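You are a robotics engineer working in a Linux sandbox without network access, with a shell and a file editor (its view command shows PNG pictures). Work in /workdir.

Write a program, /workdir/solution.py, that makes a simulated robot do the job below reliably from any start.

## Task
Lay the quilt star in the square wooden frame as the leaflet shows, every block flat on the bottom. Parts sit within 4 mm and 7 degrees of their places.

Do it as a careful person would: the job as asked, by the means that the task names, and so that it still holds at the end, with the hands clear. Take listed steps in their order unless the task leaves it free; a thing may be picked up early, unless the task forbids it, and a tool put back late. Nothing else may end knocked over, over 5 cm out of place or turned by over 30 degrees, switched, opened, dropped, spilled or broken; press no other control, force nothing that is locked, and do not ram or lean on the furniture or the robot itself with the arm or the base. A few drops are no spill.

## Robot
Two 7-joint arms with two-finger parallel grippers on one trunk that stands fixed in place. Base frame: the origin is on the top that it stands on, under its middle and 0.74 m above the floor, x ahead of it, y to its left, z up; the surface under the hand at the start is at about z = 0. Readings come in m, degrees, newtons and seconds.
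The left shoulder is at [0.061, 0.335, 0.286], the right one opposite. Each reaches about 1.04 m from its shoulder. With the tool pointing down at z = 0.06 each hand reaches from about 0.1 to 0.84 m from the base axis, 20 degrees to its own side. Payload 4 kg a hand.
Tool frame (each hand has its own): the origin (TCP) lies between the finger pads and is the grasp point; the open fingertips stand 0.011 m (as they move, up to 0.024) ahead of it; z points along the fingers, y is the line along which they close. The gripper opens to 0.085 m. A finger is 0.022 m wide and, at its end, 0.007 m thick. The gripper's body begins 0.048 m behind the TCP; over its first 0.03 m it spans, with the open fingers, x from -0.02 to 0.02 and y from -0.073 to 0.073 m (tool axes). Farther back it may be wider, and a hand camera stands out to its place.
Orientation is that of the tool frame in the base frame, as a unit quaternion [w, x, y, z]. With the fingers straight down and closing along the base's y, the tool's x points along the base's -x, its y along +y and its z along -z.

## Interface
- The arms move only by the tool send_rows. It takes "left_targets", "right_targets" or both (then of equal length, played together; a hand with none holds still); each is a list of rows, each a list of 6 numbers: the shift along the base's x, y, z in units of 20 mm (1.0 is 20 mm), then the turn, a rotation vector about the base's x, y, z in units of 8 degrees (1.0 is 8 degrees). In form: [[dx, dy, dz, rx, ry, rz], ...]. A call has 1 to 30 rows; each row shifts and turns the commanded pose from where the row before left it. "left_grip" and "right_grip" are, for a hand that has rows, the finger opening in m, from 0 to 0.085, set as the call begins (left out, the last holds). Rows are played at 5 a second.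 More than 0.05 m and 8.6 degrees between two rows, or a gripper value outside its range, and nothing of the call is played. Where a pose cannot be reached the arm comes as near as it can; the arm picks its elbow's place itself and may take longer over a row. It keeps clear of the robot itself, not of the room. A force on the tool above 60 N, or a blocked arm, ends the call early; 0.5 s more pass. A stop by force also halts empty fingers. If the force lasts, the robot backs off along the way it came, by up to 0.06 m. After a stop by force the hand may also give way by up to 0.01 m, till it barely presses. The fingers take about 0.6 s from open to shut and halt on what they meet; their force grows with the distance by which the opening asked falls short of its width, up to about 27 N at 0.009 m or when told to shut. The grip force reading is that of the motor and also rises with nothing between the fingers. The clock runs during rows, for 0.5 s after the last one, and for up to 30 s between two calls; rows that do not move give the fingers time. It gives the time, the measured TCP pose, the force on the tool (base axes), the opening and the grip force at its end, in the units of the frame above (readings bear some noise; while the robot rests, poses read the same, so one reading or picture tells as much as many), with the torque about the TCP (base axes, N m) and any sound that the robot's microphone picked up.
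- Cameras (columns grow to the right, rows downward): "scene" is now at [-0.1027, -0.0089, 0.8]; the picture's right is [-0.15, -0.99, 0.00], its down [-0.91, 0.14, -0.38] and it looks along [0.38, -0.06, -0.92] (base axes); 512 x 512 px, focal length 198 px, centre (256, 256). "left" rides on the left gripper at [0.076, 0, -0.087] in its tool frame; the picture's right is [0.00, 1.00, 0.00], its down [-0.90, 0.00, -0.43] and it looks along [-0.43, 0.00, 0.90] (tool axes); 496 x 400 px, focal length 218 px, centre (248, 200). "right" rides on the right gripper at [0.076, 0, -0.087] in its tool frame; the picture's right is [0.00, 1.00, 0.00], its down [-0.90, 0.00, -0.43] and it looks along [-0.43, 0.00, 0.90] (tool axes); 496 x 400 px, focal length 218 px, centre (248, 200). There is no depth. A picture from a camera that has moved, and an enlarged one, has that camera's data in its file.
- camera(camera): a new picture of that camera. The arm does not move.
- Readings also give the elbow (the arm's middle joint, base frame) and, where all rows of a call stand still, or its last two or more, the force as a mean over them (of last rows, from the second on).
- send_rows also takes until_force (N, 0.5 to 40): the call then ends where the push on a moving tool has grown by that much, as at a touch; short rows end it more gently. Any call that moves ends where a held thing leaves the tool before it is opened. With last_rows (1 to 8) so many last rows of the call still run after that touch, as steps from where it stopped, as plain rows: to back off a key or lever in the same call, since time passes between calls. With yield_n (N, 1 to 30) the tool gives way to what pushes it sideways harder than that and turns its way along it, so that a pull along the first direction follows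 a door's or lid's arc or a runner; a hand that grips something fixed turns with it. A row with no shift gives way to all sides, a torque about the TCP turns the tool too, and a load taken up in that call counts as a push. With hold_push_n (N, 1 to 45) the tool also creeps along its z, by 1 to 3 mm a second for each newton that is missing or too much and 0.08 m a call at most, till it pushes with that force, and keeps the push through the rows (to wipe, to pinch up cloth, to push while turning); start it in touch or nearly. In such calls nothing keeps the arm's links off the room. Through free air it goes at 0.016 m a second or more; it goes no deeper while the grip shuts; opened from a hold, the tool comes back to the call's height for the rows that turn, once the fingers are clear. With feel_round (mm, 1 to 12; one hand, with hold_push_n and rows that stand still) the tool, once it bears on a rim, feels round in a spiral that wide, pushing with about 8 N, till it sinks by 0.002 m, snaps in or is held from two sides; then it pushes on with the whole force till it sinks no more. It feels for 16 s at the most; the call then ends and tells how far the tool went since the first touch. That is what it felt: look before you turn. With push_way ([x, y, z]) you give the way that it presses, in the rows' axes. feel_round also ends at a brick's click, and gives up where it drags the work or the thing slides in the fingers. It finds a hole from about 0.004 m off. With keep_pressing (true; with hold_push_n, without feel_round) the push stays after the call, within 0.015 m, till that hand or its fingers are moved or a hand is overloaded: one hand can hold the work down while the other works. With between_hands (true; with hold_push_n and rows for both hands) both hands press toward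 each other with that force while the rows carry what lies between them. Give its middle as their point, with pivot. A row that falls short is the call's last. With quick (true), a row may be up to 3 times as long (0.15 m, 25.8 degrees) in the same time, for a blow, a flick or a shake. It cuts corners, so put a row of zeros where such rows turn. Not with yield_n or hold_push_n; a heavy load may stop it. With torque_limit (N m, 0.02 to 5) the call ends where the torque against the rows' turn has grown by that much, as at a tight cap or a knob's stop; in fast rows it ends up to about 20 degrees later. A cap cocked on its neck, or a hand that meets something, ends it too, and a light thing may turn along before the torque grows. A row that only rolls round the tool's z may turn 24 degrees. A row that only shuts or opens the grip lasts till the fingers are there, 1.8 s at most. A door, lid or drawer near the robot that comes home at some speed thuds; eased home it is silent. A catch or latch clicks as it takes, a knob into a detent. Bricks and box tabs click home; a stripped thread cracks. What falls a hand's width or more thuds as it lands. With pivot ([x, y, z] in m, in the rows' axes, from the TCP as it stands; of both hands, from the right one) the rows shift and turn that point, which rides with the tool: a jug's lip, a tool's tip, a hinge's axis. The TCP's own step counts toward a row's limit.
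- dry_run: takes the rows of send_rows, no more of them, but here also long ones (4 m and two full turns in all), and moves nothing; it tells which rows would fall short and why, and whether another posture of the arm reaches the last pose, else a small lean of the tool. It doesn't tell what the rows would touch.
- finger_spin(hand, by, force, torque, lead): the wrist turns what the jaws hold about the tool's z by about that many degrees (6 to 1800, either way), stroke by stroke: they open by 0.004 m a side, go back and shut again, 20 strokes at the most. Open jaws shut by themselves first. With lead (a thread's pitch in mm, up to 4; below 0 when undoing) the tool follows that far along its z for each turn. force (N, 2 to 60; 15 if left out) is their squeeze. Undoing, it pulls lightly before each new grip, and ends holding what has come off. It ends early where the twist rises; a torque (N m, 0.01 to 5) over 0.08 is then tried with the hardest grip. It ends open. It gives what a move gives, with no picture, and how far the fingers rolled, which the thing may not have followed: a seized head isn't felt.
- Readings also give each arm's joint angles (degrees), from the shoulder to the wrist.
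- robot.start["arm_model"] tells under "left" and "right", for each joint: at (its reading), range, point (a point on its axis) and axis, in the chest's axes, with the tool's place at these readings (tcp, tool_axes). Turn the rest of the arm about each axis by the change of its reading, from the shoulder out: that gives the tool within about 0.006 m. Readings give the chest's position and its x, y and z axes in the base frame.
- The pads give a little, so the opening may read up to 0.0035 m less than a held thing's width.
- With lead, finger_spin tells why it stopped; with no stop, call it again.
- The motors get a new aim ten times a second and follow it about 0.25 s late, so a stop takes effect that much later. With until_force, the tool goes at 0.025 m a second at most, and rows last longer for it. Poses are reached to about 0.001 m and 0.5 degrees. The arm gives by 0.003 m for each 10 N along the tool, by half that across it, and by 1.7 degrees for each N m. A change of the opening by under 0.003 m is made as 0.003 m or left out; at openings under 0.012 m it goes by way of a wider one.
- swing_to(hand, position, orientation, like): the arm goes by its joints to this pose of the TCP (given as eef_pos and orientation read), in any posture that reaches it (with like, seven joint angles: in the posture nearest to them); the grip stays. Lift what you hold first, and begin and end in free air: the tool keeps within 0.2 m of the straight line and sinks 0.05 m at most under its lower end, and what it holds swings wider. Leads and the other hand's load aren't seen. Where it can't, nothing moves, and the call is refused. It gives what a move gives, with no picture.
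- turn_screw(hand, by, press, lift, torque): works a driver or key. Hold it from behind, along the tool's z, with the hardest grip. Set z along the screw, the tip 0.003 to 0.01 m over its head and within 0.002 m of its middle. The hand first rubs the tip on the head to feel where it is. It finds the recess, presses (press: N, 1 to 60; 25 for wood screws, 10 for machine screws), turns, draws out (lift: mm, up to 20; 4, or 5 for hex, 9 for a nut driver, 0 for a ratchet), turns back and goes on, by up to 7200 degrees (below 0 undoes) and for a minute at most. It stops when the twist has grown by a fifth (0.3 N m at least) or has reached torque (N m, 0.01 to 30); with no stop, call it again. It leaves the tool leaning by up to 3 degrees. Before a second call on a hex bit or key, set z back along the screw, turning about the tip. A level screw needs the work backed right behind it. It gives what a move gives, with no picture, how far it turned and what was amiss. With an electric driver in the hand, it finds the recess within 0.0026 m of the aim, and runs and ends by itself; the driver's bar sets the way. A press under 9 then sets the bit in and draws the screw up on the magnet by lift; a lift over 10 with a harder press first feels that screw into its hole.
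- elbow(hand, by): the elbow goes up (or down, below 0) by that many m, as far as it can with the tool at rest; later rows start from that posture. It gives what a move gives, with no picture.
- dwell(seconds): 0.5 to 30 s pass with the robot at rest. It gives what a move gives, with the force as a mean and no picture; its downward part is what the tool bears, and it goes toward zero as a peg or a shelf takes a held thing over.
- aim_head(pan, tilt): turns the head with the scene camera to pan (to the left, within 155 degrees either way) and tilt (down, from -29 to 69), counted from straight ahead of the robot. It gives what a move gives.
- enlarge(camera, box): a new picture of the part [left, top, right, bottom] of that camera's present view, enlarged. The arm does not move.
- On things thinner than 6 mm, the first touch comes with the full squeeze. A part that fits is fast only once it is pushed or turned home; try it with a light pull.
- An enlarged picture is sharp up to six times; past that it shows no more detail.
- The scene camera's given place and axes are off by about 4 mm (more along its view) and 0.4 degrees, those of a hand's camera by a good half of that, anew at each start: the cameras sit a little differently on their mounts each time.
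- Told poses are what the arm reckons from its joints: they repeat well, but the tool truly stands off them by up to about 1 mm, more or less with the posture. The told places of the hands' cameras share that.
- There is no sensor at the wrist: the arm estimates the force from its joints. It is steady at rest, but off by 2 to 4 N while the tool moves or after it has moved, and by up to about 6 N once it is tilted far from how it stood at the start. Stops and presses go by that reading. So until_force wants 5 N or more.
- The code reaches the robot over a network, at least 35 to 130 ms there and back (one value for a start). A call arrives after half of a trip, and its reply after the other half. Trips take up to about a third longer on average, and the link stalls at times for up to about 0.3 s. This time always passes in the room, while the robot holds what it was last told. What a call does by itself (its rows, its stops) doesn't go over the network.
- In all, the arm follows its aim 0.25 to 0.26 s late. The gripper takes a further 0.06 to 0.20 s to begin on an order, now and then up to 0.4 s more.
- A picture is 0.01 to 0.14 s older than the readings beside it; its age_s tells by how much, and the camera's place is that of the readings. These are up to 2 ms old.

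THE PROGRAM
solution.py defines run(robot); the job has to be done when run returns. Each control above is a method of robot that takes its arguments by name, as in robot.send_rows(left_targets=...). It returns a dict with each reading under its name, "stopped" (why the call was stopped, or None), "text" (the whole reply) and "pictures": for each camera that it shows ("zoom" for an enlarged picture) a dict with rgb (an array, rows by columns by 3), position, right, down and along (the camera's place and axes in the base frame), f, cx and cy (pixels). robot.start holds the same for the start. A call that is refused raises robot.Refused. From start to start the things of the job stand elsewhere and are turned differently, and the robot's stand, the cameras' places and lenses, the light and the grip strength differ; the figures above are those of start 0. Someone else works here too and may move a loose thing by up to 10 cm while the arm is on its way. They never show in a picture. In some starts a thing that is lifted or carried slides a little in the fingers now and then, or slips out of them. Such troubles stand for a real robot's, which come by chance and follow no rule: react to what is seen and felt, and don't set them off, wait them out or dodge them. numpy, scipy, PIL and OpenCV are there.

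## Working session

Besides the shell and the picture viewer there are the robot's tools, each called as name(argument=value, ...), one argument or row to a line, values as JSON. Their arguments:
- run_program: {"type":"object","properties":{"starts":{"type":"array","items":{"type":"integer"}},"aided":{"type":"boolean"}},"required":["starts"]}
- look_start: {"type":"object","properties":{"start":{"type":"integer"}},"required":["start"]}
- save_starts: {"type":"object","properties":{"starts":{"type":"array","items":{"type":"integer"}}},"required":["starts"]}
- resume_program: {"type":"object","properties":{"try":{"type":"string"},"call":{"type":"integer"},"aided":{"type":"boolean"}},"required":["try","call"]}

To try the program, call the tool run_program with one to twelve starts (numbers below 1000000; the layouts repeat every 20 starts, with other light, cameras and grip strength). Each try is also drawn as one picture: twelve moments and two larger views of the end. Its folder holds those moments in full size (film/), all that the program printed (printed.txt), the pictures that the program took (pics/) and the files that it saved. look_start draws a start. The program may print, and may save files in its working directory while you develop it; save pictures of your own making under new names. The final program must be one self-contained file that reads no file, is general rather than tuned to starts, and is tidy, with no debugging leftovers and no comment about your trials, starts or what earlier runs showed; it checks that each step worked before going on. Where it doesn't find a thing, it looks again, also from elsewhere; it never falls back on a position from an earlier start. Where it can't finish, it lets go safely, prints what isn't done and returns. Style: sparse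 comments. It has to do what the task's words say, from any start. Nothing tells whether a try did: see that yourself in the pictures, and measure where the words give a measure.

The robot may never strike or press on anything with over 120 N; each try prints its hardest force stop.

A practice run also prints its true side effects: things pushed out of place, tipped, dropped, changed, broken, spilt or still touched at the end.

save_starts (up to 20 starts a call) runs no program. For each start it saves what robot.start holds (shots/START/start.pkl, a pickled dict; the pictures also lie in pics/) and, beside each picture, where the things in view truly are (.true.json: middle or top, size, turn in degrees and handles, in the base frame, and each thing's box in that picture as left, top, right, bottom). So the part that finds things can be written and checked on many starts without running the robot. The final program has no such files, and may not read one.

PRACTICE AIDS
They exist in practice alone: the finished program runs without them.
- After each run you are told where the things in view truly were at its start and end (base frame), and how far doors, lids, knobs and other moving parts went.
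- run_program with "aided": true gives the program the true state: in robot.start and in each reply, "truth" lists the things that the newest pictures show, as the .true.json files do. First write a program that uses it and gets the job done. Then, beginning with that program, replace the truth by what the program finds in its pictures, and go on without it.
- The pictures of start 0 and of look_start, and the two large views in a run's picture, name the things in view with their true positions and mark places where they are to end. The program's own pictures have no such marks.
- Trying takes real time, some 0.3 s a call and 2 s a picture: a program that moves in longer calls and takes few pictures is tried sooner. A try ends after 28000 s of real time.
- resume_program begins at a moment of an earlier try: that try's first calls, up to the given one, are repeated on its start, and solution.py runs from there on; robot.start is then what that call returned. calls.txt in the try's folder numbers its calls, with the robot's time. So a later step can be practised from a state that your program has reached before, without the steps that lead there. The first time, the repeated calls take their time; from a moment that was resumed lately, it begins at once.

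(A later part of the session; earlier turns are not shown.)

run_program(
  starts=[110,111,112,113,114,115,116,117,118,119],
)

```text
start 110: the program ran to its end; ended at 662 s after 525 calls; force stops 0; side effects: none; picture: runs/020_start110/film.png
truly, at the start (base frame, m): square wooden frame middle [0.362, 0.013, 0.011], turned 105.0 degrees; square block middle [0.172, 0.356, 0.009], turned -167.0 degrees; square block middle [0.344, 0.354, 0.015], turned 41.0 degrees; square block middle [0.413, 0.366, 0.015], turned -89.0 degrees; square block middle [0.489, 0.366, 0.015], turned -92.0 degrees; triangle block middle [0.231, -0.329, 0.015], turned -90.0 degrees; triangle block middle [0.299, -0.313, 0.015], turned 142.0 degrees; triangle block middle [0.382, -0.335, 0.015], turned -91.0 degrees; triangle block middle [0.444, -0.313, 0.015], turned 108.0 degrees; yellow diamond block middle [0.154, 0.184, 0.013], turned 28.0 degrees; yellow diamond block middle [0.308, 0.221, 0.019], turned 2.0 degrees; yellow diamond block middle [0.413, 0.253, 0.019], turned -89.0 degrees; yellow diamond block middle [0.489, 0.253, 0.019], turned -92.0 degrees; red diamond block middle [0.236, -0.212, 0.023], turned -90.0 degrees; red diamond block middle [0.318, -0.192, 0.023], turned 113.0 degrees; red diamond block middle [0.387, -0.218, 0.023], turned -91.0 degrees
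truly, at the end (base frame, m): square wooden frame middle [0.362, 0.013, 0.011], turned 105.0 degrees; square block middle [0.293, 0.052, 0.023], turned 106.0 degrees; square block middle [0.401, 0.082, 0.023], turned 16.0 degrees; square block middle [0.431, -0.026, 0.023], turned -165.0 degrees; square block middle [0.323, -0.056, 0.023], turned 106.0 degrees; triangle block middle [0.302, -0.004, 0.023], turned -75.0 degrees; triangle block middle [0.423, 0.03, 0.023], turned 106.0 degrees; triangle block middle [0.379, -0.047, 0.023], turned 15.0 degrees; triangle block middle [0.346, 0.074, 0.023], turned -164.0 degrees; yellow diamond block middle [0.396, 0.04, 0.027], turned 38.0 degrees; yellow diamond block middle [0.39, -0.021, 0.027], turned -52.0 degrees; yellow diamond block middle [0.336, 0.047, 0.027], turned -52.0 degrees; yellow diamond block middle [0.328, -0.013, 0.027], turned -142.0 degrees; red diamond block middle [0.404, 0.008, 0.031], turned -7.0 degrees; red diamond block middle [0.32, 0.019, 0.031], turned 173.0 degrees; red diamond block middle [0.368, 0.056, 0.031], turned -97.0 degrees
The star is laid.

start 111: the program ran to its end; ended at 754 s after 543 calls; force stops 0; side effects: none; picture: runs/020_start111/film.png
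truly, at the start (base frame, m): square wooden frame middle [0.408, 0.002, 0.011], turned -90.0 degrees; square block middle [0.176, 0.367, 0.009], turned 142.0 degrees; square block middle [0.337, 0.366, 0.015], turned -93.0 degrees; square block middle [0.413, 0.366, 0.015], turned -89.0 degrees; square block middle [0.489, 0.366, 0.015], turned -92.0 degrees; triangle block middle [0.227, -0.345, 0.015], turned 36.0 degrees; triangle block middle [0.288, -0.286, 0.015], turned 89.0 degrees; triangle block middle [0.367, -0.29, 0.015], turned -63.0 degrees; triangle block middle [0.459, -0.319, 0.015], turned -92.0 degrees; yellow diamond block middle [0.244, 0.344, 0.019], turned -80.0 degrees; yellow diamond block middle [0.337, 0.253, 0.019], turned -93.0 degrees; yellow diamond block middle [0.416, 0.226, 0.019], turned 141.0 degrees; yellow diamond block middle [0.489, 0.253, 0.019], turned -92.0 degrees; red diamond block middle [0.231, -0.203, 0.023], turned -88.0 degrees; red diamond block middle [0.311, -0.182, 0.023], turned 96.0 degrees; red diamond block middle [0.383, -0.203, 0.023], turned -89.0 degrees
truly, at the end (base frame, m): square wooden frame middle [0.408, 0.003, 0.011], turned -90.0 degrees; square block middle [0.464, -0.053, 0.023], turned -180.0 degrees; square block middle [0.352, 0.059, 0.023], turned -180.0 degrees; square block middle [0.464, 0.059, 0.023], turned -180.0 degrees; square block middle [0.352, -0.054, 0.023], turned 90.0 degrees; triangle block middle [0.471, 0.004, 0.023], turned 90.0 degrees; triangle block middle [0.408, 0.066, 0.023], turned -180.0 degrees; triangle block middle [0.409, -0.06, 0.023], turned 0.0 degrees; triangle block middle [0.345, 0.003, 0.023], turned -90.0 degrees; yellow diamond block middle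 [0.369, -0.013, 0.027], turned -158.0 degrees; yellow diamond block middle [0.392, 0.043, 0.027], turned -68.0 degrees; yellow diamond block middle [0.448, 0.019, 0.027], turned -157.0 degrees; yellow diamond block middle [0.425, -0.038, 0.027], turned -66.0 degrees; red diamond block middle [0.369, 0.019, 0.031], turned -22.0 degrees; red diamond block middle [0.391, -0.037, 0.031], turned 67.0 degrees; red diamond block middle [0.424, 0.041, 0.031], turned -112.0 degrees
The star is laid.

start 112: the program ran to its end; ended at 832 s after 622 calls; force stops 0; side effects: none; picture: runs/020_start112/film.png
truly, at the start (base frame, m): square wooden frame middle [0.428, -0.033, 0.011], turned -92.0 degrees; square block middle [0.142, 0.134, 0.009], turned 91.0 degrees; square block middle [0.305, 0.321, 0.015], turned -56.0 degrees; square block middle [0.413, 0.316, 0.015], turned -89.0 degrees; square block middle [0.483, 0.302, 0.015], turned 127.0 degrees; triangle block middle [0.251, -0.432, 0.015], turned -167.0 degrees; triangle block middle [0.321, -0.356, 0.015], turned -54.0 degrees; triangle block middle [0.409, -0.358, 0.015], turned 59.0 degrees; triangle block middle [0.472, -0.36, 0.015], turned -83.0 degrees; yellow diamond block middle [0.261, 0.203, 0.019], turned -88.0 degrees; yellow diamond block middle [0.321, 0.225, 0.019], turned 98.0 degrees; yellow diamond block middle [0.413, 0.203, 0.019], turned -89.0 degrees; yellow diamond block middle [0.489, 0.203, 0.019], turned -92.0 degrees; red diamond block middle [0.23, -0.278, 0.023], turned -79.0 degrees; red diamond block middle [0.305, -0.266, 0.023], turned -84.0 degrees; red diamond block middle [0.38, -0.255, 0.023], turned -80.0 degrees
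truly, at the end (base frame, m): square wooden frame middle [0.429, -0.031, 0.011], turned -92.0 degrees; square block middle [0.371, -0.086, 0.023], turned -2.0 degrees; square block middle [0.374, 0.026, 0.023], turned -1.0 degrees; square block middle [0.486, 0.023, 0.023], turned 178.0 degrees; square block middle [0.483, -0.089, 0.023], turned 89.0 degrees; triangle block middle [0.366, -0.03, 0.023], turned -92.0 degrees; triangle block middle [0.43, 0.031, 0.023], turned 179.0 degrees; triangle block middle [0.491, -0.033, 0.023], turned 89.0 degrees; triangle block middle [0.427, -0.094, 0.023], turned -2.0 degrees; yellow diamond block middle [0.389, -0.046, 0.027], turned -159.0 degrees; yellow diamond block middle [0.468, -0.016, 0.027], turned -159.0 degrees; yellow diamond block middle [0.445, -0.073, 0.027], turned 111.0 degrees; yellow diamond block middle [0.414, 0.008, 0.027], turned -69.0 degrees; red diamond block middle [0.39, -0.014, 0.031], turned -24.0 degrees; red diamond block middle [0.468, -0.049, 0.031], turned -25.0 degrees; red diamond block middle [0.411, -0.07, 0.031], turned -114.0 degrees
The star is laid.

start 113: the program ran to its end; ended at 910 s after 660 calls; force stops 0; side effects: none; picture: runs/020_start113/film.png
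truly, at the start (base frame, m): square wooden frame middle [0.418, 0.045, 0.011], turned 86.0 degrees; square block middle [0.109, 0.18, 0.009], turned -172.0 degrees; square block middle [0.337, 0.366, 0.015], turned -93.0 degrees; square block middle [0.421, 0.381, 0.015], turned 35.0 degrees; square block middle [0.489, 0.366, 0.015], turned -92.0 degrees; triangle block middle [0.266, -0.372, 0.015], turned -100.0 degrees; triangle block middle [0.326, -0.328, 0.015], turned -81.0 degrees; triangle block middle [0.4, -0.311, 0.015], turned -77.0 degrees; triangle block middle [0.475, -0.295, 0.015], turned -80.0 degrees; yellow diamond block middle [0.171, 0.334, 0.013], turned 93.0 degrees; yellow diamond block middle [0.337, 0.253, 0.019], turned -93.0 degrees; yellow diamond block middle [0.413, 0.253, 0.019], turned -89.0 degrees; yellow diamond block middle [0.489, 0.253, 0.019], turned -92.0 degrees; red diamond block middle [0.227, -0.23, 0.023], turned -76.0 degrees; red diamond block middle [0.3, -0.236, 0.023], turned 141.0 degrees; red diamond block middle [0.376, -0.197, 0.023], turned -77.0 degrees
truly, at the end (base frame, m): square wooden frame middle [0.419, 0.045, 0.011], turned 87.0 degrees; square block middle [0.367, 0.104, 0.023], turned 86.0 degrees; square block middle [0.478, 0.097, 0.023], turned 176.0 degrees; square block middle [0.36, -0.008, 0.023], turned -93.0 degrees; square block middle [0.472, -0.014, 0.023], turned 86.0 degrees; triangle block middle [0.422, 0.108, 0.023], turned 177.0 degrees; triangle block middle [0.356, 0.048, 0.023], turned -93.0 degrees; triangle block middle [0.416, -0.018, 0.023], turned -3.0 degrees; triangle block middle [0.482, 0.041, 0.023], turned 86.0 degrees; yellow diamond block middle [0.378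, 0.03, 0.027], turned 19.0 degrees; yellow diamond block middle [0.434, 0.004, 0.027], turned -71.0 degrees; yellow diamond block middle [0.405, 0.085, 0.027], turned -71.0 degrees; yellow diamond block middle [0.46, 0.059, 0.027], turned 18.0 degrees; red diamond block middle [0.382, 0.063, 0.031], turned -26.0 degrees; red diamond block middle [0.458, 0.026, 0.031], turned 154.0 degrees; red diamond block middle [0.438, 0.084, 0.031], turned -116.0 degrees
The star is laid.

start 114: the program ran to its end; ended at 704 s after 527 calls; force stops 0; side effects: none; picture: runs/020_start114/film.png
truly, at the start (base frame, m): square wooden frame middle [0.363, -0.014, 0.011], turned -83.0 degrees; square block middle [0.226, 0.235, 0.015], turned -65.0 degrees; square block middle [0.287, 0.316, 0.015], turned -93.0 degrees; square block middle [0.363, 0.316, 0.015], turned -89.0 degrees; square block middle [0.439, 0.316, 0.015], turned -92.0 degrees; triangle block middle [0.21, -0.362, 0.015], turned -85.0 degrees; triangle block middle [0.286, -0.358, 0.015], turned -90.0 degrees; triangle block middle [0.362, -0.353, 0.015], turned -86.0 degrees; triangle block middle [0.427, -0.351, 0.015], turned 11.0 degrees; yellow diamond block middle [0.135, 0.13, 0.013], turned -45.0 degrees; yellow diamond block middle [0.293, 0.174, 0.019], turned 0.0 degrees; yellow diamond block middle [0.363, 0.203, 0.019], turned -89.0 degrees; yellow diamond block middle [0.446, 0.187, 0.019], turned 68.0 degrees; red diamond block middle [0.204, -0.245, 0.023], turned -85.0 degrees; red diamond block middle [0.279, -0.241, 0.023], turned -90.0 degrees; red diamond block middle [0.355, -0.237, 0.023], turned -86.0 degrees
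truly, at the end (base frame, m): square wooden frame middle [0.363, -0.014, 0.011], turned -83.0 degrees; square block middle [0.315, -0.076, 0.023], turned -83.0 degrees; square block middle [0.301, 0.035, 0.023], turned -83.0 degrees; square block middle [0.412, 0.049, 0.023], turned -83.0 degrees; square block middle [0.426, -0.063, 0.023], turned -173.0 degrees; triangle block middle [0.356, 0.049, 0.023], turned -173.0 degrees; triangle block middle [0.302, -0.021, 0.023], turned -83.0 degrees; triangle block middle [0.371, -0.075, 0.023], turned 7.0 degrees; triangle block middle [0.426, -0.006, 0.023], turned 97.0 degrees; yellow diamond block middle [0.401, 0.006, 0.027], turned -150.0 degrees; yellow diamond block middle [0.326, -0.035, 0.027], turned 29.0 degrees; yellow diamond block middle [0.343, 0.025, 0.027], turned -61.0 degrees; yellow diamond block middle [0.385, -0.051, 0.027], turned 119.0 degrees; red diamond block middle [0.323, -0.002, 0.031], turned -16.0 degrees; red diamond block middle [0.376, 0.026, 0.031], turned -105.0 degrees; red diamond block middle [0.352, -0.055, 0.031], turned -106.0 degrees
The star is laid.

start 115: the program ran to its end; ended at 685 s after 527 calls; force stops 0; side effects: none; picture: runs/020_start115/film.png
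truly, at the start (base frame, m): square wooden frame middle [0.409, -0.039, 0.011], turned -98.0 degrees; square block middle [0.259, 0.182, 0.015], turned 49.0 degrees; square block middle [0.337, 0.316, 0.015], turned -93.0 degrees; square block middle [0.411, 0.302, 0.015], turned -95.0 degrees; square block middle [0.489, 0.316, 0.015], turned -92.0 degrees; triangle block middle [0.231, -0.407, 0.015], turned -142.0 degrees; triangle block middle [0.299, -0.379, 0.015], turned -102.0 degrees; triangle block middle [0.385, -0.34, 0.015], turned 84.0 degrees; triangle block middle [0.449, -0.403, 0.015], turned -101.0 degrees; yellow diamond block middle [0.169, 0.31, 0.013], turned 99.0 degrees; yellow diamond block middle [0.337, 0.203, 0.019], turned -93.0 degrees; yellow diamond block middle [0.414, 0.223, 0.019], turned -18.0 degrees; yellow diamond block middle [0.489, 0.203, 0.019], turned -92.0 degrees; red diamond block middle [0.243, -0.251, 0.023], turned -97.0 degrees; red diamond block middle [0.318, -0.263, 0.023], turned -102.0 degrees; red diamond block middle [0.394, -0.246, 0.023], turned -64.0 degrees
truly, at the end (base frame, m): square wooden frame middle [0.409, -0.039, 0.011], turned -98.0 degrees; square block middle [0.457, -0.102, 0.023], turned -8.0 degrees; square block middle [0.347, -0.087, 0.023], turned 172.0 degrees; square block middle [0.361, 0.025, 0.023], turned 172.0 degrees; square block middle [0.473, 0.009, 0.023], turned -98.0 degrees; triangle block middle [0.401, -0.101, 0.023], turned -8.0 degrees; triangle block middle [0.418, 0.024, 0.023], turned 172.0 degrees; triangle block middle [0.348, -0.03, 0.023], turned -98.0 degrees; triangle block middle [0.472, -0.047, 0.023], turned 82.0 degrees; yellow diamond block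 middle [0.452, -0.027, 0.027], turned 15.0 degrees; yellow diamond block middle [0.399, 0.004, 0.027], turned -75.0 degrees; yellow diamond block middle [0.368, -0.049, 0.027], turned 15.0 degrees; yellow diamond block middle [0.421, -0.081, 0.027], turned -75.0 degrees; red diamond block middle [0.373, -0.016, 0.031], turned -30.0 degrees; red diamond block middle [0.388, -0.076, 0.031], turned -120.0 degrees; red diamond block middle [0.447, -0.061, 0.031], turned -30.0 degrees
The star is laid.

start 116: the program ran to its end; ended at 599 s after 489 calls; force stops 0; side effects: none; picture: runs/020_start116/film.png
truly, at the start (base frame, m): square wooden frame middle [0.405, 0.039, 0.011], turned 11.0 degrees; square block middle [0.168, 0.355, 0.009], turned 10.0 degrees; square block middle [0.324, 0.343, 0.015], turned 39.0 degrees; square block middle [0.413, 0.366, 0.015], turned -89.0 degrees; square block middle [0.481, 0.378, 0.015], turned -56.0 degrees; triangle block middle [0.258, -0.32, 0.015], turned -123.0 degrees; triangle block middle [0.339, -0.308, 0.015], turned -107.0 degrees; triangle block middle [0.404, -0.297, 0.015], turned -89.0 degrees; triangle block middle [0.472, -0.315, 0.015], turned 144.0 degrees; yellow diamond block middle [0.252, 0.319, 0.019], turned -74.0 degrees; yellow diamond block middle [0.324, 0.208, 0.019], turned -171.0 degrees; yellow diamond block middle [0.413, 0.253, 0.019], turned -89.0 degrees; yellow diamond block middle [0.489, 0.253, 0.019], turned -92.0 degrees; red diamond block middle [0.252, -0.181, 0.023], turned -88.0 degrees; red diamond block middle [0.328, -0.181, 0.023], turned -93.0 degrees; red diamond block middle [0.383, -0.21, 0.023], turned 93.0 degrees
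truly, at the end (base frame, m): square wooden frame middle [0.405, 0.039, 0.011], turned 11.0 degrees; square block middle [0.34, 0.084, 0.023], turned -79.0 degrees; square block middle [0.36, -0.026, 0.023], turned -80.0 degrees; square block middle [0.449, 0.105, 0.023], turned -80.0 degrees; square block middle [0.47, -0.005, 0.023], turned -79.0 degrees; triangle block middle [0.417, -0.023, 0.023], turned 11.0 degrees; triangle block middle [0.393, 0.101, 0.023], turned -169.0 degrees; triangle block middle [0.467, 0.051, 0.023], turned 101.0 degrees; triangle block middle [0.343, 0.028, 0.023], turned -79.0 degrees; yellow diamond block middle [0.441, 0.063, 0.027], turned -146.0 degrees; yellow diamond block middle [0.369, 0.015, 0.027], turned -147.0 degrees; yellow diamond block middle [0.381, 0.075, 0.027], turned -57.0 degrees; yellow diamond block middle [0.429, 0.003, 0.027], turned -57.0 degrees; red diamond block middle [0.363, 0.047, 0.031], turned -12.0 degrees; red diamond block middle [0.414, 0.081, 0.031], turned -102.0 degrees; red diamond block middle [0.397, -0.002, 0.031], turned 78.0 degrees
The star is laid.

start 117: the program ran to its end; ended at 589 s after 468 calls; force stops 0; side effects: none; picture: runs/020_start117/film.png
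truly, at the start (base frame, m): square wooden frame middle [0.389, 0.077, 0.011], turned 180.0 degrees; square block middle [0.129, 0.232, 0.009], turned -172.0 degrees; square block middle [0.337, 0.416, 0.015], turned -93.0 degrees; square block middle [0.413, 0.416, 0.015], turned -89.0 degrees; square block middle [0.489, 0.416, 0.015], turned -92.0 degrees; triangle block middle [0.23, -0.256, 0.015], turned -97.0 degrees; triangle block middle [0.304, -0.268, 0.015], turned -102.0 degrees; triangle block middle [0.381, -0.317, 0.015], turned -127.0 degrees; triangle block middle [0.454, -0.293, 0.015], turned -101.0 degrees; yellow diamond block middle [0.261, 0.303, 0.019], turned -88.0 degrees; yellow diamond block middle [0.337, 0.303, 0.019], turned -93.0 degrees; yellow diamond block middle [0.414, 0.325, 0.019], turned -115.0 degrees; yellow diamond block middle [0.489, 0.303, 0.019], turned -92.0 degrees; red diamond block middle [0.235, -0.147, 0.023], turned 70.0 degrees; red diamond block middle [0.324, -0.153, 0.023], turned -102.0 degrees; red diamond block middle [0.399, -0.166, 0.023], turned -98.0 degrees
truly, at the end (base frame, m): square wooden frame middle [0.389, 0.078, 0.011], turned -180.0 degrees; square block middle [0.333, 0.022, 0.023], turned 180.0 degrees; square block middle [0.333, 0.134, 0.023], turned -180.0 degrees; square block middle [0.445, 0.134, 0.023], turned -90.0 degrees; square block middle [0.445, 0.022, 0.023], turned 180.0 degrees; triangle block middle [0.326, 0.077, 0.023], turned -90.0 degrees; triangle block middle [0.389, 0.015, 0.023], turned 0.0 degrees; triangle block middle [0.389, 0.141, 0.023], turned -180.0 degrees; triangle block middle [0.452, 0.078, 0.023], turned 90.0 degrees; yellow diamond block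 middle [0.429, 0.095, 0.027], turned -157.0 degrees; yellow diamond block middle [0.406, 0.038, 0.027], turned -67.0 degrees; yellow diamond block middle [0.349, 0.061, 0.027], turned -158.0 degrees; yellow diamond block middle [0.373, 0.118, 0.027], turned -68.0 degrees; red diamond block middle [0.428, 0.062, 0.031], turned 158.0 degrees; red diamond block middle [0.35, 0.094, 0.031], turned 158.0 degrees; red diamond block middle [0.406, 0.117, 0.031], turned -113.0 degrees
The star is laid.

start 118: the program ran to its end; ended at 620 s after 492 calls; force stops 0; side effects: none; picture: runs/020_start118/film.png
truly, at the start (base frame, m): square wooden frame middle [0.309, 0.008, 0.011], turned -87.0 degrees; square block middle [0.153, 0.179, 0.009], turned 166.0 degrees; square block middle [0.337, 0.366, 0.015], turned -93.0 degrees; square block middle [0.413, 0.366, 0.015], turned -89.0 degrees; square block middle [0.489, 0.366, 0.015], turned -92.0 degrees; triangle block middle [0.22, -0.324, 0.015], turned -93.0 degrees; triangle block middle [0.293, -0.304, 0.015], turned -70.0 degrees; triangle block middle [0.371, -0.337, 0.015], turned -94.0 degrees; triangle block middle [0.447, -0.344, 0.015], turned -97.0 degrees; yellow diamond block middle [0.192, 0.29, 0.013], turned -133.0 degrees; yellow diamond block middle [0.337, 0.253, 0.019], turned -93.0 degrees; yellow diamond block middle [0.41, 0.234, 0.019], turned -86.0 degrees; yellow diamond block middle [0.489, 0.253, 0.019], turned -92.0 degrees; red diamond block middle [0.231, -0.207, 0.023], turned -93.0 degrees; red diamond block middle [0.306, -0.214, 0.023], turned -98.0 degrees; red diamond block middle [0.379, -0.248, 0.023], turned -53.0 degrees
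truly, at the end (base frame, m): square wooden frame middle [0.309, 0.008, 0.011], turned -87.0 degrees; square block middle [0.256, -0.051, 0.023], turned 93.0 degrees; square block middle [0.25, 0.061, 0.023], turned -177.0 degrees; square block middle [0.362, 0.067, 0.023], turned -87.0 degrees; square block middle [0.368, -0.045, 0.023], turned -177.0 degrees; triangle block middle [0.312, -0.055, 0.023], turned 3.0 degrees; triangle block middle [0.246, 0.005, 0.023], turned -87.0 degrees; triangle block middle [0.372, 0.012, 0.023], turned 93.0 degrees; triangle block middle [0.307, 0.071, 0.023], turned -177.0 degrees; yellow diamond block middle [0.349, 0.027, 0.027], turned -155.0 degrees; yellow diamond block middle [0.328, -0.032, 0.027], turned -65.0 degrees; yellow diamond block middle [0.292, 0.047, 0.027], turned -64.0 degrees; yellow diamond block middle [0.27, -0.011, 0.027], turned -154.0 degrees; red diamond block middle [0.269, 0.023, 0.031], turned -20.0 degrees; red diamond block middle [0.324, 0.048, 0.031], turned -110.0 degrees; red diamond block middle [0.351, -0.006, 0.031], turned -20.0 degrees
The star is laid.

start 119: the program ran to its end; ended at 637 s after 479 calls; force stops 0; side effects: none; picture: runs/020_start119/film.png
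truly, at the start (base frame, m): square wooden frame middle [0.328, 0.044, 0.011], turned -175.0 degrees; square block middle [0.261, 0.416, 0.015], turned -88.0 degrees; square block middle [0.337, 0.416, 0.015], turned -93.0 degrees; square block middle [0.413, 0.416, 0.015], turned -89.0 degrees; square block middle [0.489, 0.416, 0.015], turned -92.0 degrees; triangle block middle [0.252, -0.306, 0.015], turned -88.0 degrees; triangle block middle [0.328, -0.306, 0.015], turned -93.0 degrees; triangle block middle [0.404, -0.306, 0.015], turned -89.0 degrees; triangle block middle [0.466, -0.316, 0.015], turned -128.0 degrees; yellow diamond block middle [0.167, 0.3, 0.013], turned 51.0 degrees; yellow diamond block middle [0.337, 0.303, 0.019], turned -93.0 degrees; yellow diamond block middle [0.413, 0.303, 0.019], turned -89.0 degrees; yellow diamond block middle [0.489, 0.303, 0.019], turned -92.0 degrees; red diamond block middle [0.252, -0.189, 0.023], turned -88.0 degrees; red diamond block middle [0.328, -0.189, 0.023], turned -93.0 degrees; red diamond block middle [0.404, -0.189, 0.023], turned -89.0 degrees
truly, at the end (base frame, m): square wooden frame middle [0.328, 0.046, 0.011], turned -175.0 degrees; square block middle [0.267, 0.097, 0.023], turned -175.0 degrees; square block middle [0.278, -0.015, 0.023], turned -175.0 degrees; square block middle [0.379, 0.106, 0.023], turned -85.0 degrees; square block middle [0.389, -0.005, 0.023], turned -175.0 degrees; triangle block middle [0.333, -0.017, 0.023], turned 5.0 degrees; triangle block middle [0.323, 0.108, 0.023], turned -175.0 degrees; triangle block middle [0.391, 0.052, 0.023], turned 95.0 degrees; triangle block middle [0.266, 0.04, 0.023], turned -85.0 degrees; yellow diamond block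 middle [0.29, 0.026, 0.027], turned 28.0 degrees; yellow diamond block middle [0.366, 0.065, 0.027], turned -153.0 degrees; yellow diamond block middle [0.308, 0.085, 0.027], turned -62.0 degrees; yellow diamond block middle [0.348, 0.008, 0.027], turned 118.0 degrees; red diamond block middle [0.37, 0.033, 0.031], turned -18.0 degrees; red diamond block middle [0.316, 0.005, 0.031], turned -108.0 degrees; red diamond block middle [0.341, 0.087, 0.031], turned -108.0 degrees
The star is laid.
```

```bash
cd /workdir && sed -n 1,560p solution.py
```

```text
"""Lays the quilt star of the leaflet in the wooden frame."""
import itertools
from collections import namedtuple

import cv2
import numpy as np
from scipy import ndimage
from scipy.optimize import linear_sum_assignment
from scipy.spatial import ConvexHull
from scipy.spatial.transform import Rotation

MM = 0.001
UP = np.array([0.0, 0.0, 1.0])

# ---------------------------------------------------------------- the parts

SIDE = 45 * MM
CHAMFER = 0.7 * MM
FRAME_HALF, OPENING_HALF = 100 * MM, 78.8 * MM
FRAME_FLOOR, FRAME_RIM, TRAY_FLOOR = 14 * MM, 22 * MM, 6 * MM
FAR_EDGE = 0.53  # the leaflet stands beyond it
ORDER = ("square", "triangle", "yellow", "red")
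HEIGHT = {"square": 17 * MM, "triangle": 17 * MM, "yellow": 25 * MM, "red": 33 * MM, "frame": FRAME_RIM}
SYMMETRY = {"square": 90, "triangle": 360, "yellow": 180, "red": 180, "frame": 90}

_DIAMOND = [(39.3, -0.95), (39.3, 0.95), (0, 17.22), (-39.3, 0.95), (-39.3, -0.95), (0, -17.22)]
_SQUARE = [(1, -1), (1, 1), (-1, 1), (-1, -1)]
OUTLINE = {
    "square": np.array(_SQUARE) * SIDE / 2,
    "triangle": np.array([(29.9, -15.91), (29.9, -14.0), (0, 15.91), (-29.9, -14.0), (-29.9, -15.91)]) * MM,
    "yellow": np.array(_DIAMOND) * MM,
    "red": np.array(_DIAMOND) * MM,
    "frame": np.array(_SQUARE) * FRAME_HALF,
}


def turn(degrees, axis=UP):
    return Rotation.from_rotvec(np.radians(degrees) * np.asarray(axis, float)).as_matrix()


def wrap(degrees, period=360):
    return (degrees + period / 2) % period - period / 2


def heading(degrees):
    return np.array([np.cos(np.radians(degrees)), np.sin(np.radians(degrees)), 0.0])


def bearing(vector):
    return np.degrees(np.arctan2(vector[1], vector[0]))


def spacing(a, b):
    return np.hypot(a[0] - b[0], a[1] - b[1])


def unit(vector):
    return vector / max(np.linalg.norm(vector), 1e-9)


def at_height(point, z):
    return np.array([point[0], point[1], z])


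def outward_normals(outline):
    edges = np.roll(outline, -1, 0) - outline
    return np.stack([edges[:, 1], -edges[:, 0]], 1) / np.linalg.norm(edges, axis=1)[:, None]


def inset(outline, by):
    after = outward_normals(outline)
    before = np.roll(after, 1, 0)
    return outline - by * (after + before) / (1 + (after * before).sum(1))[:, None]


def ring(outline, z):
    return np.column_stack([outline, np.full(len(outline), z)])


class Shape:
    """A convex body about its own middle."""

    def __init__(self, corners):
        self.corners = np.asarray(corners, float)
        self.planes = np.unique(ConvexHull(self.corners).equations.round(6), axis=0)
        self.radius = np.linalg.norm(self.corners, axis=1).max()

    @classmethod
    def prism(cls, outline, height, chamfer):
        top, cap = height / 2, inset(outline, chamfer)
        return cls(np.vstack([ring(cap, top), ring(outline, top - chamfer),
                              ring(outline, chamfer - top), ring(cap, -top)]))

    @classmethod
    def box(cls, xs, ys, zs):
        return cls(list(itertools.product(xs, ys, zs)))


SHAPE = {kind: Shape.prism(OUTLINE[kind], HEIGHT[kind], 0.0 if kind == "frame" else CHAMFER) for kind in OUTLINE}
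WALL = Shape.box((OPENING_HALF, FRAME_HALF), (-FRAME_HALF, FRAME_HALF), (-FRAME_RIM / 2, FRAME_RIM / 2))


class Body:
    """A shape at a pose."""

    def __init__(self, kind, pos, rot, shape=None):
        self.kind, self.shape = kind, shape or SHAPE[kind]
        self.pos, self.rot = np.array(pos, float), np.array(rot, float)
        self.examined = False

    @classmethod
    def standing(cls, kind, place, rot, floor):
        return cls(kind, at_height(place, floor - (SHAPE[kind].corners @ rot[2]).min()), rot)

    @classmethod
    def flat(cls, kind, place, yaw, floor):
        return cls.standing(kind, place, turn(yaw), floor)

    @property
    def yaw(self):
        return bearing(self.rot[:, 0])

    @property
    def tilt(self):
        return np.degrees(np.arccos(min(1.0, abs(self.rot[2, 2]))))

    @property
    def corners(self):
        return self.world(self.shape.corners)

    @property
    def top(self):
        return self.corners[:, 2].max()

    @property
    def foot(self):
        return self.corners[:, 2].min()

    def world(self, points):
        return np.asarray(points) @ self.rot.T + self.pos

    def local(self, points):
        return (np.asarray(points) - self.pos) @ self.rot

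    def moved(self, shift, rotvec=(0, 0, 0)):
        return Body(self.kind, self.pos + shift, Rotation.from_rotvec(rotvec).as_matrix() @ self.rot, self.shape)

    def into(self, pos, rot):
        """This body as seen from the axes (pos, rot)."""
        return Body(self.kind, rot.T @ (self.pos - pos), rot.T @ self.rot, self.shape)

    def out_of(self, pos, rot):
        return Body(self.kind, rot @ self.pos + pos, rot @ self.rot, self.shape)

    def distance(self, points):
        """A lower bound of each point's distance from the body, below zero inside it."""
        planes = self.shape.planes
        return (self.local(points) @ planes[:, :3].T + planes[:, 3]).max(-1)

    def hides(self, eye, points, margin):
        planes = self.shape.planes
        start = planes[:, :3] @ self.local(eye) + planes[:, 3] - margin
        rate = self.local(points) @ planes[:, :3].T + planes[:, 3] - margin - start
        with np.errstate(divide="ignore", invalid="ignore"):
            crossing = -start / rate
        enters = np.where(rate < 0, crossing, 0).max(1).clip(0)
        leaves = np.where(rate >= 0, crossing, 1).min(1).clip(None, 1)
        return enters < leaves


def like(frame, other):
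    """The frame with its quarters counted as in another sight of it."""
    return Body("frame", frame.pos, turn(other.yaw + wrap(frame.yaw - other.yaw, 90)))


def walls(frame):
    return [Body("wall", frame.pos, frame.rot @ turn(angle), WALL) for angle in (0, 90, 180, 270)]


def gaps(body, other, shifts):
    """The gap between two flat bodies as seen from above, for each shift of the first."""
    mine, theirs = (b.corners[:, :2] for b in (body, other))
    mine, theirs = (points[ConvexHull(points).vertices] for points in (mine, theirs))
    normals = np.vstack([outward_normals(mine), -outward_normals(theirs)])
    return ((theirs @ normals.T).min(0) - (mine @ normals.T).max(0) - shifts[:, :2] @ normals.T).max(1)


def seat(kind, quarter):
    """A block's place in the frame's axes. Corners and sides lie at the walls, which leaves the star its play."""
    wall = OPENING_HALF - 0.1 * MM
    star = SIDE * np.cos(np.radians(22.5))
    place, yaw = {
        "square": (np.full(2, wall - SIDE / 2), 0),
        "triangle": ((wall - OUTLINE["triangle"][2, 1], 0), 90),
        "yellow": ((star + 1.7 * MM) * heading(22.5), 22.5),
        "red": ((star + 1.1 * MM) * heading(67.5), 67.5),
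    }[kind]
    return Body.flat(kind, place, yaw, FRAME_FLOOR - FRAME_RIM / 2).out_of(np.zeros(3), turn(90 * quarter))


# ---------------------------------------------------------------- the hand

CAMERA = np.array([0.076, 0.0, -0.087])
MOST_SLANT = 56
DEPTH = {"square": 6.5 * MM, "triangle": 6.5 * MM, "yellow": 6 * MM, "red": 6 * MM}
FACINGS = {"square": (0, 90, 180, 270), "triangle": (0, 180),
           "yellow": (22.5, -22.5, 157.5, 202.5), "red": (22.5, -22.5, 157.5, 202.5)}
BY_CORNERS = {"square": (45, 135, 225, 315), "triangle": (45, 90, 135, 225, 270, 315),
              "yellow": (0, 180), "red": (0, 180)}


def tool(facing, lean=0.0):
    """Fingers down with the camera toward `facing`; a lean points the fingers that way."""
    return turn(facing) @ np.diag([1.0, -1.0, -1.0]) @ turn(lean, (0, 1, 0))


def facing_of(rot):
    return bearing(rot[:, 1]) + 90


def slant_of(rot):
    """The fingers' angle from straight down."""
    return np.degrees(np.arccos(np.clip(-rot[2, 2], -1, 1)))


def tool_for(held, target):
    """The tool's pose that brings a held block to a target."""
    rot = target.rot @ held.rot.T
    return target.pos - rot @ held.pos, rot


def fingertip(gap):
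    """How far the fingertips stand ahead of the TCP."""
    return np.interp(gap, (0, 0.0205, 0.0323, 0.0454, 0.0605, 0.0704, 0.085),
                     (0.024, 0.0243, 0.0236, 0.0218, 0.019, 0.0163, 0.0111))


def hand_parts(pos, rot, gap):
    """Convex bodies that cover the gripper."""
    tip, half = fingertip(gap), gap / 2

    def slab(width, *section):
        return Shape([(x, y, z) for x in (-width, width) for y, z in section])

    pad = Shape.box((-0.012, 0.012), (half, half + 0.008), (tip - 0.04, tip))
    knuckle = slab(0.015, (half + 0.004, tip - 0.016), (half + 0.014, tip - 0.018),
                   (half + 0.026, tip - 0.045), (half + 0.004, tip - 0.045))
    link = slab(0.02, (half, tip - 0.038), (half + 0.024, tip - 0.038), (0.045 + 0.7 * half, -0.065), (0.005, -0.07))
    palm = Shape.box((-0.035, 0.035), (-0.04, 0.04), (-0.16, -0.06))
    return [Body("hand", pos, rot @ turn(angle), shape)
            for shape in (pad, knuckle, link) for angle in (0, 180)] + [Body("hand", pos, rot, palm)]


def finger_points(gap):
    """Points on the outside of both fingers, in the tool's axes."""
    section = np.array([(0, 0), (7, 0), (7, 10), (13, 18), (19, 30), (26, 45), (33, 65), (40, 90)]) * MM
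    return np.array([(x, side * (gap / 2 + out), fingertip(gap) - back)
                     for x in np.linspace(-0.011, 0.011, 5) for side in (-1, 1) for out, back in section])


def side_hold(kind, facing, lean, offset=None):
    """A block in the tool's axes, held near its top by two sides or corners, with the pads offset from the pinch."""
    along, across = (OUTLINE[kind] @ turn(facing)[:2, :2]).T
    contacts = [along[np.abs(across - end) < 0.3 * MM] for end in (across.min(), across.max())]
    pinch = (max(contact.min() for contact in contacts) + min(contact.max() for contact in contacts)) / 2
    if offset is None:
        offset = -np.clip(pinch, -4 * MM, 4 * MM)
    slant = np.sin(np.radians(lean))
    depth = min(DEPTH[kind] + 10 * MM * abs(slant), HEIGHT[kind] - 3.5 * MM - 11 * MM * abs(slant))
    tip = turn(facing) @ (pinch + offset + 11 * MM * slant, (across.min() + across.max()) / 2, HEIGHT[kind] / 2 - depth)
    rot = tool(facing, lean)
    return Body(kind, np.zeros(3), np.eye(3)).into(tip - fingertip(np.ptp(across)) * rot[:, 2], rot)


def face_hold(block, sign, lean):
    """A block that stands on edge, in the tool's axes, held near its highest part by both faces."""
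    across = sign * block.rot[:, 2]
    down = unit(across[2] * across - UP)
    rot = np.column_stack([np.cross(across, down), across, down]) @ turn(lean, (0, 1, 0))
    corners = block.into(block.pos, rot).corners
    depth = corners[:, 2].min() + 9 * MM
    middle = corners[corners[:, 2] < depth, 0].mean()
    return block.into(block.pos + rot @ (middle, 0, depth - fingertip(HEIGHT[block.kind])), rot)


def ways_down(held):
    """Turns in which a held block can be let go: flat, or leaning so far that it falls flat."""
    turns = []
    for flat in (np.eye(3), turn(180, (0, 1, 0))):
        rot = flat @ held.rot.T
        raised = turn(max(0, slant_of(rot) - MOST_SLANT), unit(np.cross(UP, rot[:, 2])))
        if slant_of(rot) < 110 and (raised @ rot @ CAMERA)[2] > 0.035:
            turns.append(raised @ flat)
    return turns


# ---------------------------------------------------------------- seeing

def colour_score(kind, rgb):
    """Grows with how much a colour is like that of the kind."""
    red, green, blue = np.moveaxis(np.log(rgb + 6.0), -1, 0)
    warm, gold = red - green, green - blue
    if kind == "square":
        return -warm
    if kind == "yellow":
        return gold
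    if kind == "red":
        return warm - 0.5 * gold
    if kind == "triangle":
        return 0.5 * green - np.abs(warm) - np.abs(gold)
    return warm - green


class View:
    """A picture, its camera, and the parts of the hand that stand in its way."""

    def __init__(self, picture, screens=()):
        self.rgb = cv2.GaussianBlur(np.asarray(picture["rgb"], np.float32), (0, 0), 0.6)
        self.eye = np.array(picture["position"], float)
        left, _, right = np.linalg.svd(np.array([picture["right"], picture["down"], picture["along"]], float).T)
        self.axes = left @ right
        self.focal = float(picture["f"])
        self.centre = np.array([picture["cx"], picture["cy"]], float)
        self.size = np.array(self.rgb.shape[1::-1])
        self.screens = list(screens)

    def correct(self, error):
        """Applies a shift and a small turn of the camera, both in its own axes."""
        self.eye = self.eye + self.axes @ error[:3]
        self.axes = self.axes @ Rotation.from_rotvec(error[3:]).as_matrix()
        return self

    def project(self, points):
        seen = (np.asarray(points) - self.eye) @ self.axes
        return self.centre + self.focal * seen[..., :2] / np.maximum(seen[..., 2:], 1e-3)

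    def unproject(self, pixel, z):
        ray = self.axes @ np.append((np.asarray(pixel) - self.centre) / self.focal, 1.0)
        return self.eye + ray * (z - self.eye[2]) / min(ray[2], -1e-3)

    def scale(self, points):
        """Pixels to the metre."""
        return self.focal / np.maximum((np.asarray(points) - self.eye) @ self.axes[:, 2], 1e-3)

    def box(self, point, radius):
        half = np.minimum(radius * self.scale(point) * self.size / self.size[1], self.size / 2)
        middle = np.clip(self.project(point), half, self.size - half)
        return [int(round(edge)) for edge in (*(middle - half), *(middle + half))]

    def sample(self, pixels):
        grid = (np.asarray(pixels) - 0.5).astype(np.float32)
        return cv2.remap(self.rgb, grid[..., 0], grid[..., 1], cv2.INTER_CUBIC,
                         borderMode=cv2.BORDER_REPLICATE).clip(0, 255)

    def shows(self, points, others=(), margin=0.0):
        pixels = self.project(points)
        clear = ((pixels > 4) & (pixels < self.size - 4)).all(1)
        for body in self.screens:
            clear &= ~body.hides(self.eye, points, 0.0)
        for body in others:
            clear &= ~body.hides(self.eye, points, margin)
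        return clear


def sides(corners):
    return zip(corners, np.roll(corners, -1, 0))


def outer_edges(body, view):
    hull = cv2.convexHull(view.project(body.corners).astype(np.float32), clockwise=False, returnPoints=False)
    return [(a, b, np.inf) for a, b in sides(body.shape.corners[hull.ravel()])]


def rim_edges(body, view):
    eye = body.local(view.eye)[:2]
    edges = []
    for half, sense in ((OPENING_HALF, 1), (FRAME_HALF, -1)):
        for a, b in sides(ring(np.array(_SQUARE) * half, FRAME_RIM / 2)[::sense]):
            wall_shows = sense * (eye @ (a + b)[:2] / 2 - half ** 2) < 0
            edges.append((a, b, 3.0 if wall_shows else np.inf))
    return edges


def triangle_edges(body, view):
    near = np.sign(body.local(view.eye)[2]) * (HEIGHT["triangle"] - CHAMFER) / 2
    edges = []
    for a, b in sides(ring(inset(OUTLINE["triangle"], CHAMFER / 3), near)[::-1 if near > 0 else 1]):
        across = 2 * near * UP
        pixels = view.project(body.world([a, b, a - across]))
        width = (pixels[2] - pixels[0]) @ outward_normals(pixels)[0]
        if width > 3:
            edges += [(a, b, width / 2), (a - across, b - across, width / 2)]
        else:
            edges.append((a - across / 2 * (width > 0), b - across / 2 * (width > 0), np.inf))
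    if body.tilt > 15:
        edges += [(a, b, 40) for a, b, _ in outer_edges(body, view) if abs(a[2] - b[2]) > 10 * MM]
        ridge = ring(OUTLINE["triangle"], near)[np.argmax(OUTLINE["triangle"] @ body.rot[2, :2])]
        edges.append((ridge, ridge * (1, 1, -1), 40))
    return edges


def visible_edges(body, view):
    """(start, end, room) in the body's axes; room is how many pixels off the next edge begins, if one is near."""
    return {"rim": rim_edges, "triangle": triangle_edges}.get(body.kind, outer_edges)(body, view)


def edge_points(body, view):
    edges = visible_edges(body, view)
    ends = [view.project(body.world([a, b])) for a, b, _ in edges]
    lengths = np.array([np.linalg.norm(pixels[1] - pixels[0]) for pixels in ends])
    step = max(min(5.0, lengths.sum() / 48), min(lengths.sum(), 4000) / 200, 1.0)
    rows = [np.zeros((0, 6))]
    for (a, b, room), pixels, length in zip(edges, ends, lengths):
        count = min(int(length / step), 200)
        if count >= 2:
            shares = (np.arange(count) + 1) / (count + 1)
            rows.append(np.hstack([a + shares[:, None] * (b - a),
                                   np.tile([*outward_normals(pixels)[0], room], (count, 1))]))
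    rows = np.vstack(rows)
    return rows[:, :3], rows[:, 3:5], rows[:, 5]


class Edges:
    """Where a body's edges are found in a view, within `reach` of where they should be."""

    def __init__(self, body, view, reach, others=()):
        self.view = view
        points, normals, room = edge_points(body, view)
        world = body.world(points)
        lifted = world + 2.5 * MM * (view.eye - world) / np.linalg.norm(view.eye - world, axis=1)[:, None]
        clear = view.shows(lifted, others, 0.3 * MM)
        self.share_in_view = clear.mean() if len(clear) else 0.0
        for other in others:
            if other.kind == body.kind != "triangle":
                clear &= ~other.hides(view.eye, 3 * world - 2 * view.eye, 1 * MM)
        self.tried = int(clear.sum())
        points, normals, room, world = points[clear], normals[clear], room[clear], world[clear]
        found, offsets = np.zeros(0, bool), np.zeros(0)
        pixels = view.project(world)
        if self.tried:
            span = np.clip(np.minimum(reach * view.scale(world), room), 2.0, 40.0)
            found, offsets = self._search(body.kind, pixels, normals, span, np.isfinite(room))
        self.points, self.normals = points[found], normals[found]
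        self.pixels = (pixels + offsets[:, None] * normals)[found]

    def _search(self, kind, pixels, normals, span, either_way):
        half = int(2 * span.max()) + 8
        steps = np.arange(-half, half + 1) / 2
        colours = self.view.sample(pixels[:, None] + steps[None, :, None] * normals[:, None])
        score = colour_score(kind, colours)
        drop = np.zeros_like(score)
        drop[:, 3:-3] = score[:, :-6] - score[:, 6:]
        drop[either_way] = np.abs(drop[either_way])
        nearness = np.where(np.abs(steps) <= span[:, None], 1 - 0.5 * (steps / span[:, None]) ** 2, 0)
        best = (np.minimum(drop, 0.3 + 0.2 * drop) * nearness).argmax(1).clip(8, len(steps) - 9)
        rows = np.arange(len(best))[:, None]
        window = colours[rows, best[:, None] + np.arange(-6, 7)]
        contrast = window[:, 2] - window[:, -3]
        slope = np.einsum("ijk,ik->ij", window[:, :-2] - window[:, 2:], contrast)
        peak = 2 + slope[:, 2:-2].argmax(1)
        before, at, after = (slope[rows[:, 0], peak + k] for k in (-1, 0, 1))
        vertex = (0.5 * (before - after) / np.minimum(before - 2 * at + after, -1e-6)).clip(-0.5, 0.5)
        strong = drop[rows[:, 0], best] > (0.04 if kind == "triangle" else 0.12)
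        return strong, steps[best] + (peak - 5 + vertex) / 2

    def misfit(self, body):
        """In metres, across the outline."""
        world = body.world(self.points)
        return ((self.view.project(world) - self.pixels) * self.normals).sum(1) / self.view.scale(world)


def least_squares(residuals, start, spread, noise):
    """Robust Gauss-Newton; `spread` tells how far from zero each unknown may plausibly lie."""
    spread = np.asarray(spread, float)
    free = np.flatnonzero(spread)
    x = np.array(start, float)
    for _ in range(4):
        r = residuals(x) / noise
        slopes = np.stack([(residuals(x + 1e-5 * np.eye(len(x))[k]) / noise - r) / 1e-5 for k in free], 1)
        weighted = slopes.T / (1 + r ** 2) / 4
        stiffness = spread[free] ** -2.0
        x[free] -= np.linalg.solve(weighted @ slopes + np.diag(stiffness), weighted @ r + stiffness * x[free])
    return x


LYING = (0.02, 0.02, 0, 0, 0, 0.5)
LYING_AT_ANY_HEIGHT = (0.02, 0.02, 0.02, 0, 0, 0.5)
ANY_POSE = (0.02, 0.02, 0.02, 0.3, 0.3, 0.5)


def fit(body, views, spread=LYING, reach=4 * MM, others=(), axes=np.eye(3)):
    """Moves a body onto its outline. Returns it, the share of the outline that agrees, and the share in view."""
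    def posed(x):
        return body.moved(axes @ x[:3], axes @ x[3:])

    x = np.zeros(6)
    grain = max(1 / view.scale(body.pos) for view in views)
    for share in (1, 0.6, 0.3, 0.2):
        edges = [Edges(posed(x), view, max(share * reach, 1.2 * MM), others) for view in views]
        in_view = np.mean(sorted(e.share_in_view for e in edges)[-2:])
        if sum(len(e.points) for e in edges) < 8:
            return body, 0.0, in_view
        noise = max(0.25 * MM, 0.3 * grain, 0.25 * share * reach)
        x = least_squares(lambda y: np.concatenate([e.misfit(posed(y)) for e in edges]), x, spread, noise)
    tolerance = max(0.7 * MM, 0.8 * grain)
    agreeing = sum((np.abs(e.misfit(posed(x))) < tolerance).sum() for e in edges)
    return posed(x), agreeing / sum(e.tried for e in edges), in_view


def fit_lying(body, views, others):
    """Like `fit`, from several starts, for a flat body whose place and height are roughly known."""
    results = []
    for distance, angles in ((0, [0]), (4 * MM, range(0, 360, 90)), (8 * MM, range(0, 360, 45))):
        for angle in angles:
            level = fit(body.moved(distance * heading(angle)), views, LYING, 6 * MM, others)[0]
            results.append(fit(level, views, LYING_AT_ANY_HEIGHT, 2 * MM, others))
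        if max(agreement for _, agreement, _ in results) > 0.97:
            break
    return max(results, key=lambda result: result[1] - 10 * abs(result[0].foot - body.foot))


def brown_share(frame, view, others):
    """The share of the rim that has the colour of the rest of it; low if outer edges were taken for inner ones."""
    middle = ring(np.array(_SQUARE) * (OPENING_HALF + FRAME_HALF) / 2, FRAME_RIM / 2)
    points = frame.world(np.vstack([np.linspace(a, b, 20) for a, b in sides(middle)]))
    points = points[view.shows(points, others, 2 * MM)]
    if not len(points):
        return 0.0
    scores = colour_score("frame", view.sample(view.project(points)[None]))
    return (scores > np.percentile(scores, 60) - 0.45).mean()


def fit_rim(frame, view, spread, reach, others):
    """Like `fit`, for the inner and outer edges of the frame's top; only brown rim counts as in view."""
    rim, agreement, in_view = fit(Body("rim", frame.pos, frame.rot, frame.shape), [view], spread, reach, others)
    frame = Body("frame", rim.pos, rim.rot)
    return frame, agreement, in_view * brown_share(frame, view, others)


def shifted(frame):
    """Starts for a fit, up to a rim's width off."""
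    return [frame.moved(far * MM * heading(frame.yaw + angle)) for far in (7, 14, 21) for angle in range(0, 360, 45)]


def evidence(result):
    _, agreement, in_view = result
    return agreement * in_view


def calibrate(views):
    """The error of a hand camera's mount from several views of the frame, and the frame itself."""
    finds = [(body, sureness, view) for view in views for body, sureness in detect("frame", view, 0.0)[:1]]
    finds.sort(key=lambda find: -find[1])
    seen = [(body, view) for body, _, view in finds if spacing(body.pos, finds[0][0].pos) < 15 * MM]
    if len(seen) < 2:
        return None, None
    frame = Body.flat("frame", np.mean([body.pos for body, _ in seen], axis=0), seen[0][0].yaw, 0.0)
    edges = [Edges(fit(like(body, frame), [view], LYING_AT_ANY_HEIGHT, 3 * MM)[0], view, 1.5 * MM)
             for body, view in seen]
    told = [(e.view.eye, e.view.axes) for e in edges]
```

View /workdir/runs/020_start113/film.png

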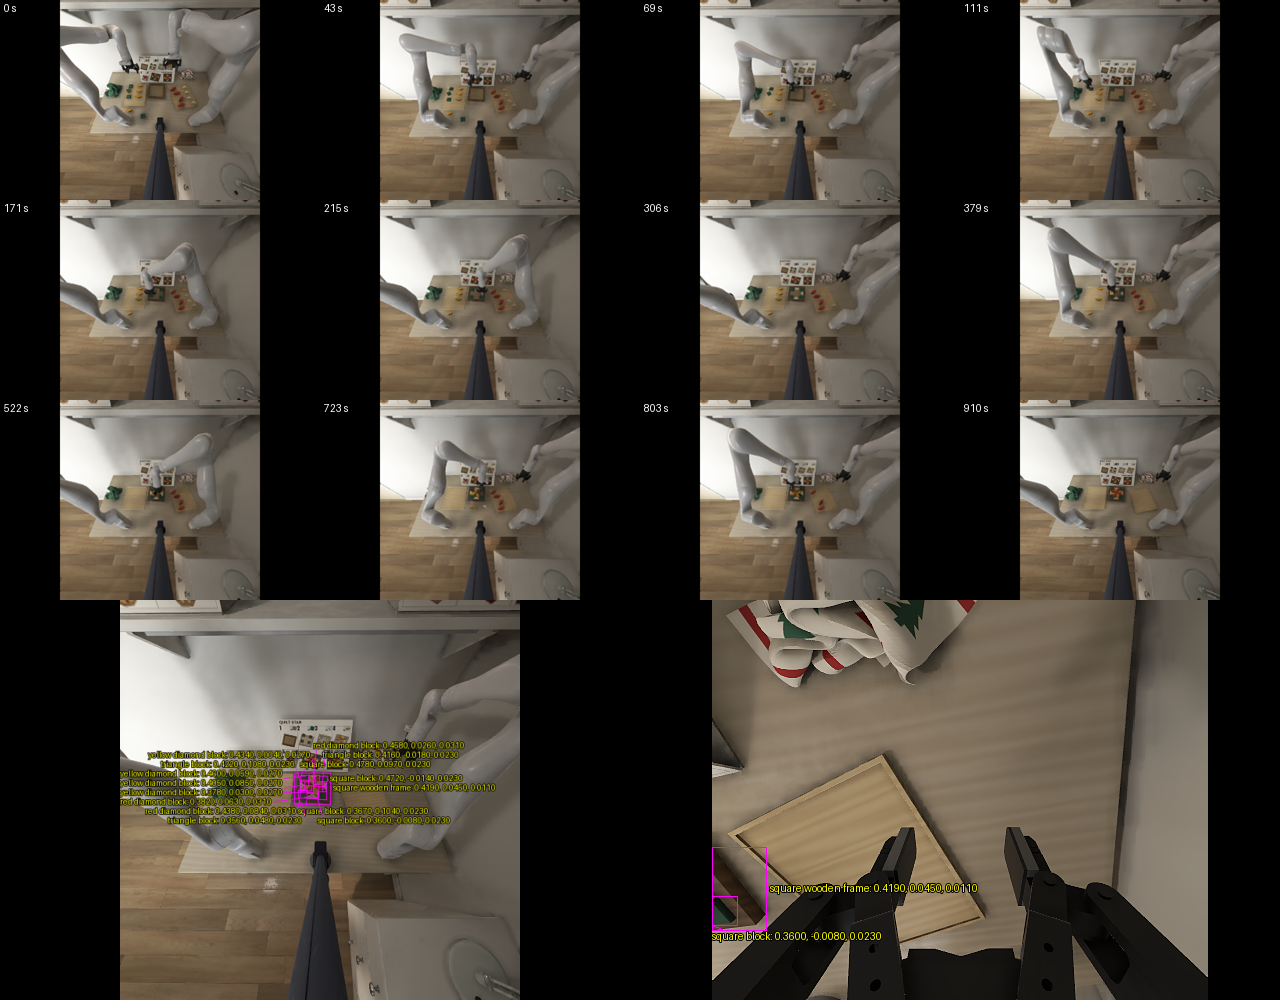

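```bash
cd /workdir && ls runs/020_start113 && ls runs/020_start113/film && cat runs/020_start113/printed.txt && head -30 runs/020_start113/calls.txt && cat dev/sum.sh
```

```text
calls.txt
film
film.png
pics
printed.txt
solution.py
00_0s.png
01_43s.png
02_69s.png
03_111s.png
04_171s.png
05_215s.png
06_306s.png
07_379s.png
08_522s.png
09_723s.png
10_803s.png
11_910s.png
The star is laid.
1 1.4 s send_rows
2 2.8 s send_rows
3 11.2 s swing_to
4 18.8 s swing_to
5 19.9 s aim_head
6 20.0 s camera
7 20.1 s enlarge
8 20.2 s enlarge
9 20.4 s enlarge
10 27.7 s dry_run
11 31.9 s send_rows
12 32.0 s enlarge
13 32.1 s dry_run
14 35.1 s send_rows
15 35.2 s enlarge
16 35.3 s dry_run
17 38.4 s send_rows
18 38.5 s enlarge
19 43.0 s dry_run
20 44.1 s send_rows
21 44.2 s enlarge
22 44.4 s dry_run
23 48.8 s send_rows
24 49.0 s enlarge
25 50.4 s send_rows
26 51.8 s send_rows
27 53.5 s send_rows
28 53.7 s dry_run
29 58.2 s send_rows
30 58.3 s enlarge
for d in "$@"; do echo ${d#runs/} drops $(grep -c DROP $d/log.txt) slips $(grep -c "left the tool" $d/log.txt) aside $(grep -c "^aside" $d/log.txt) reloc $(grep -c "^relocate" $d/log.txt) dry $(grep -c "^dry" $d/log.txt) $(grep TROUBLE $d/log.txt | grep -v "test drop\|slipped" | cut -c9-70 | sort | uniq -c | tr -s ' ' | tr '\n' ';'); done
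```

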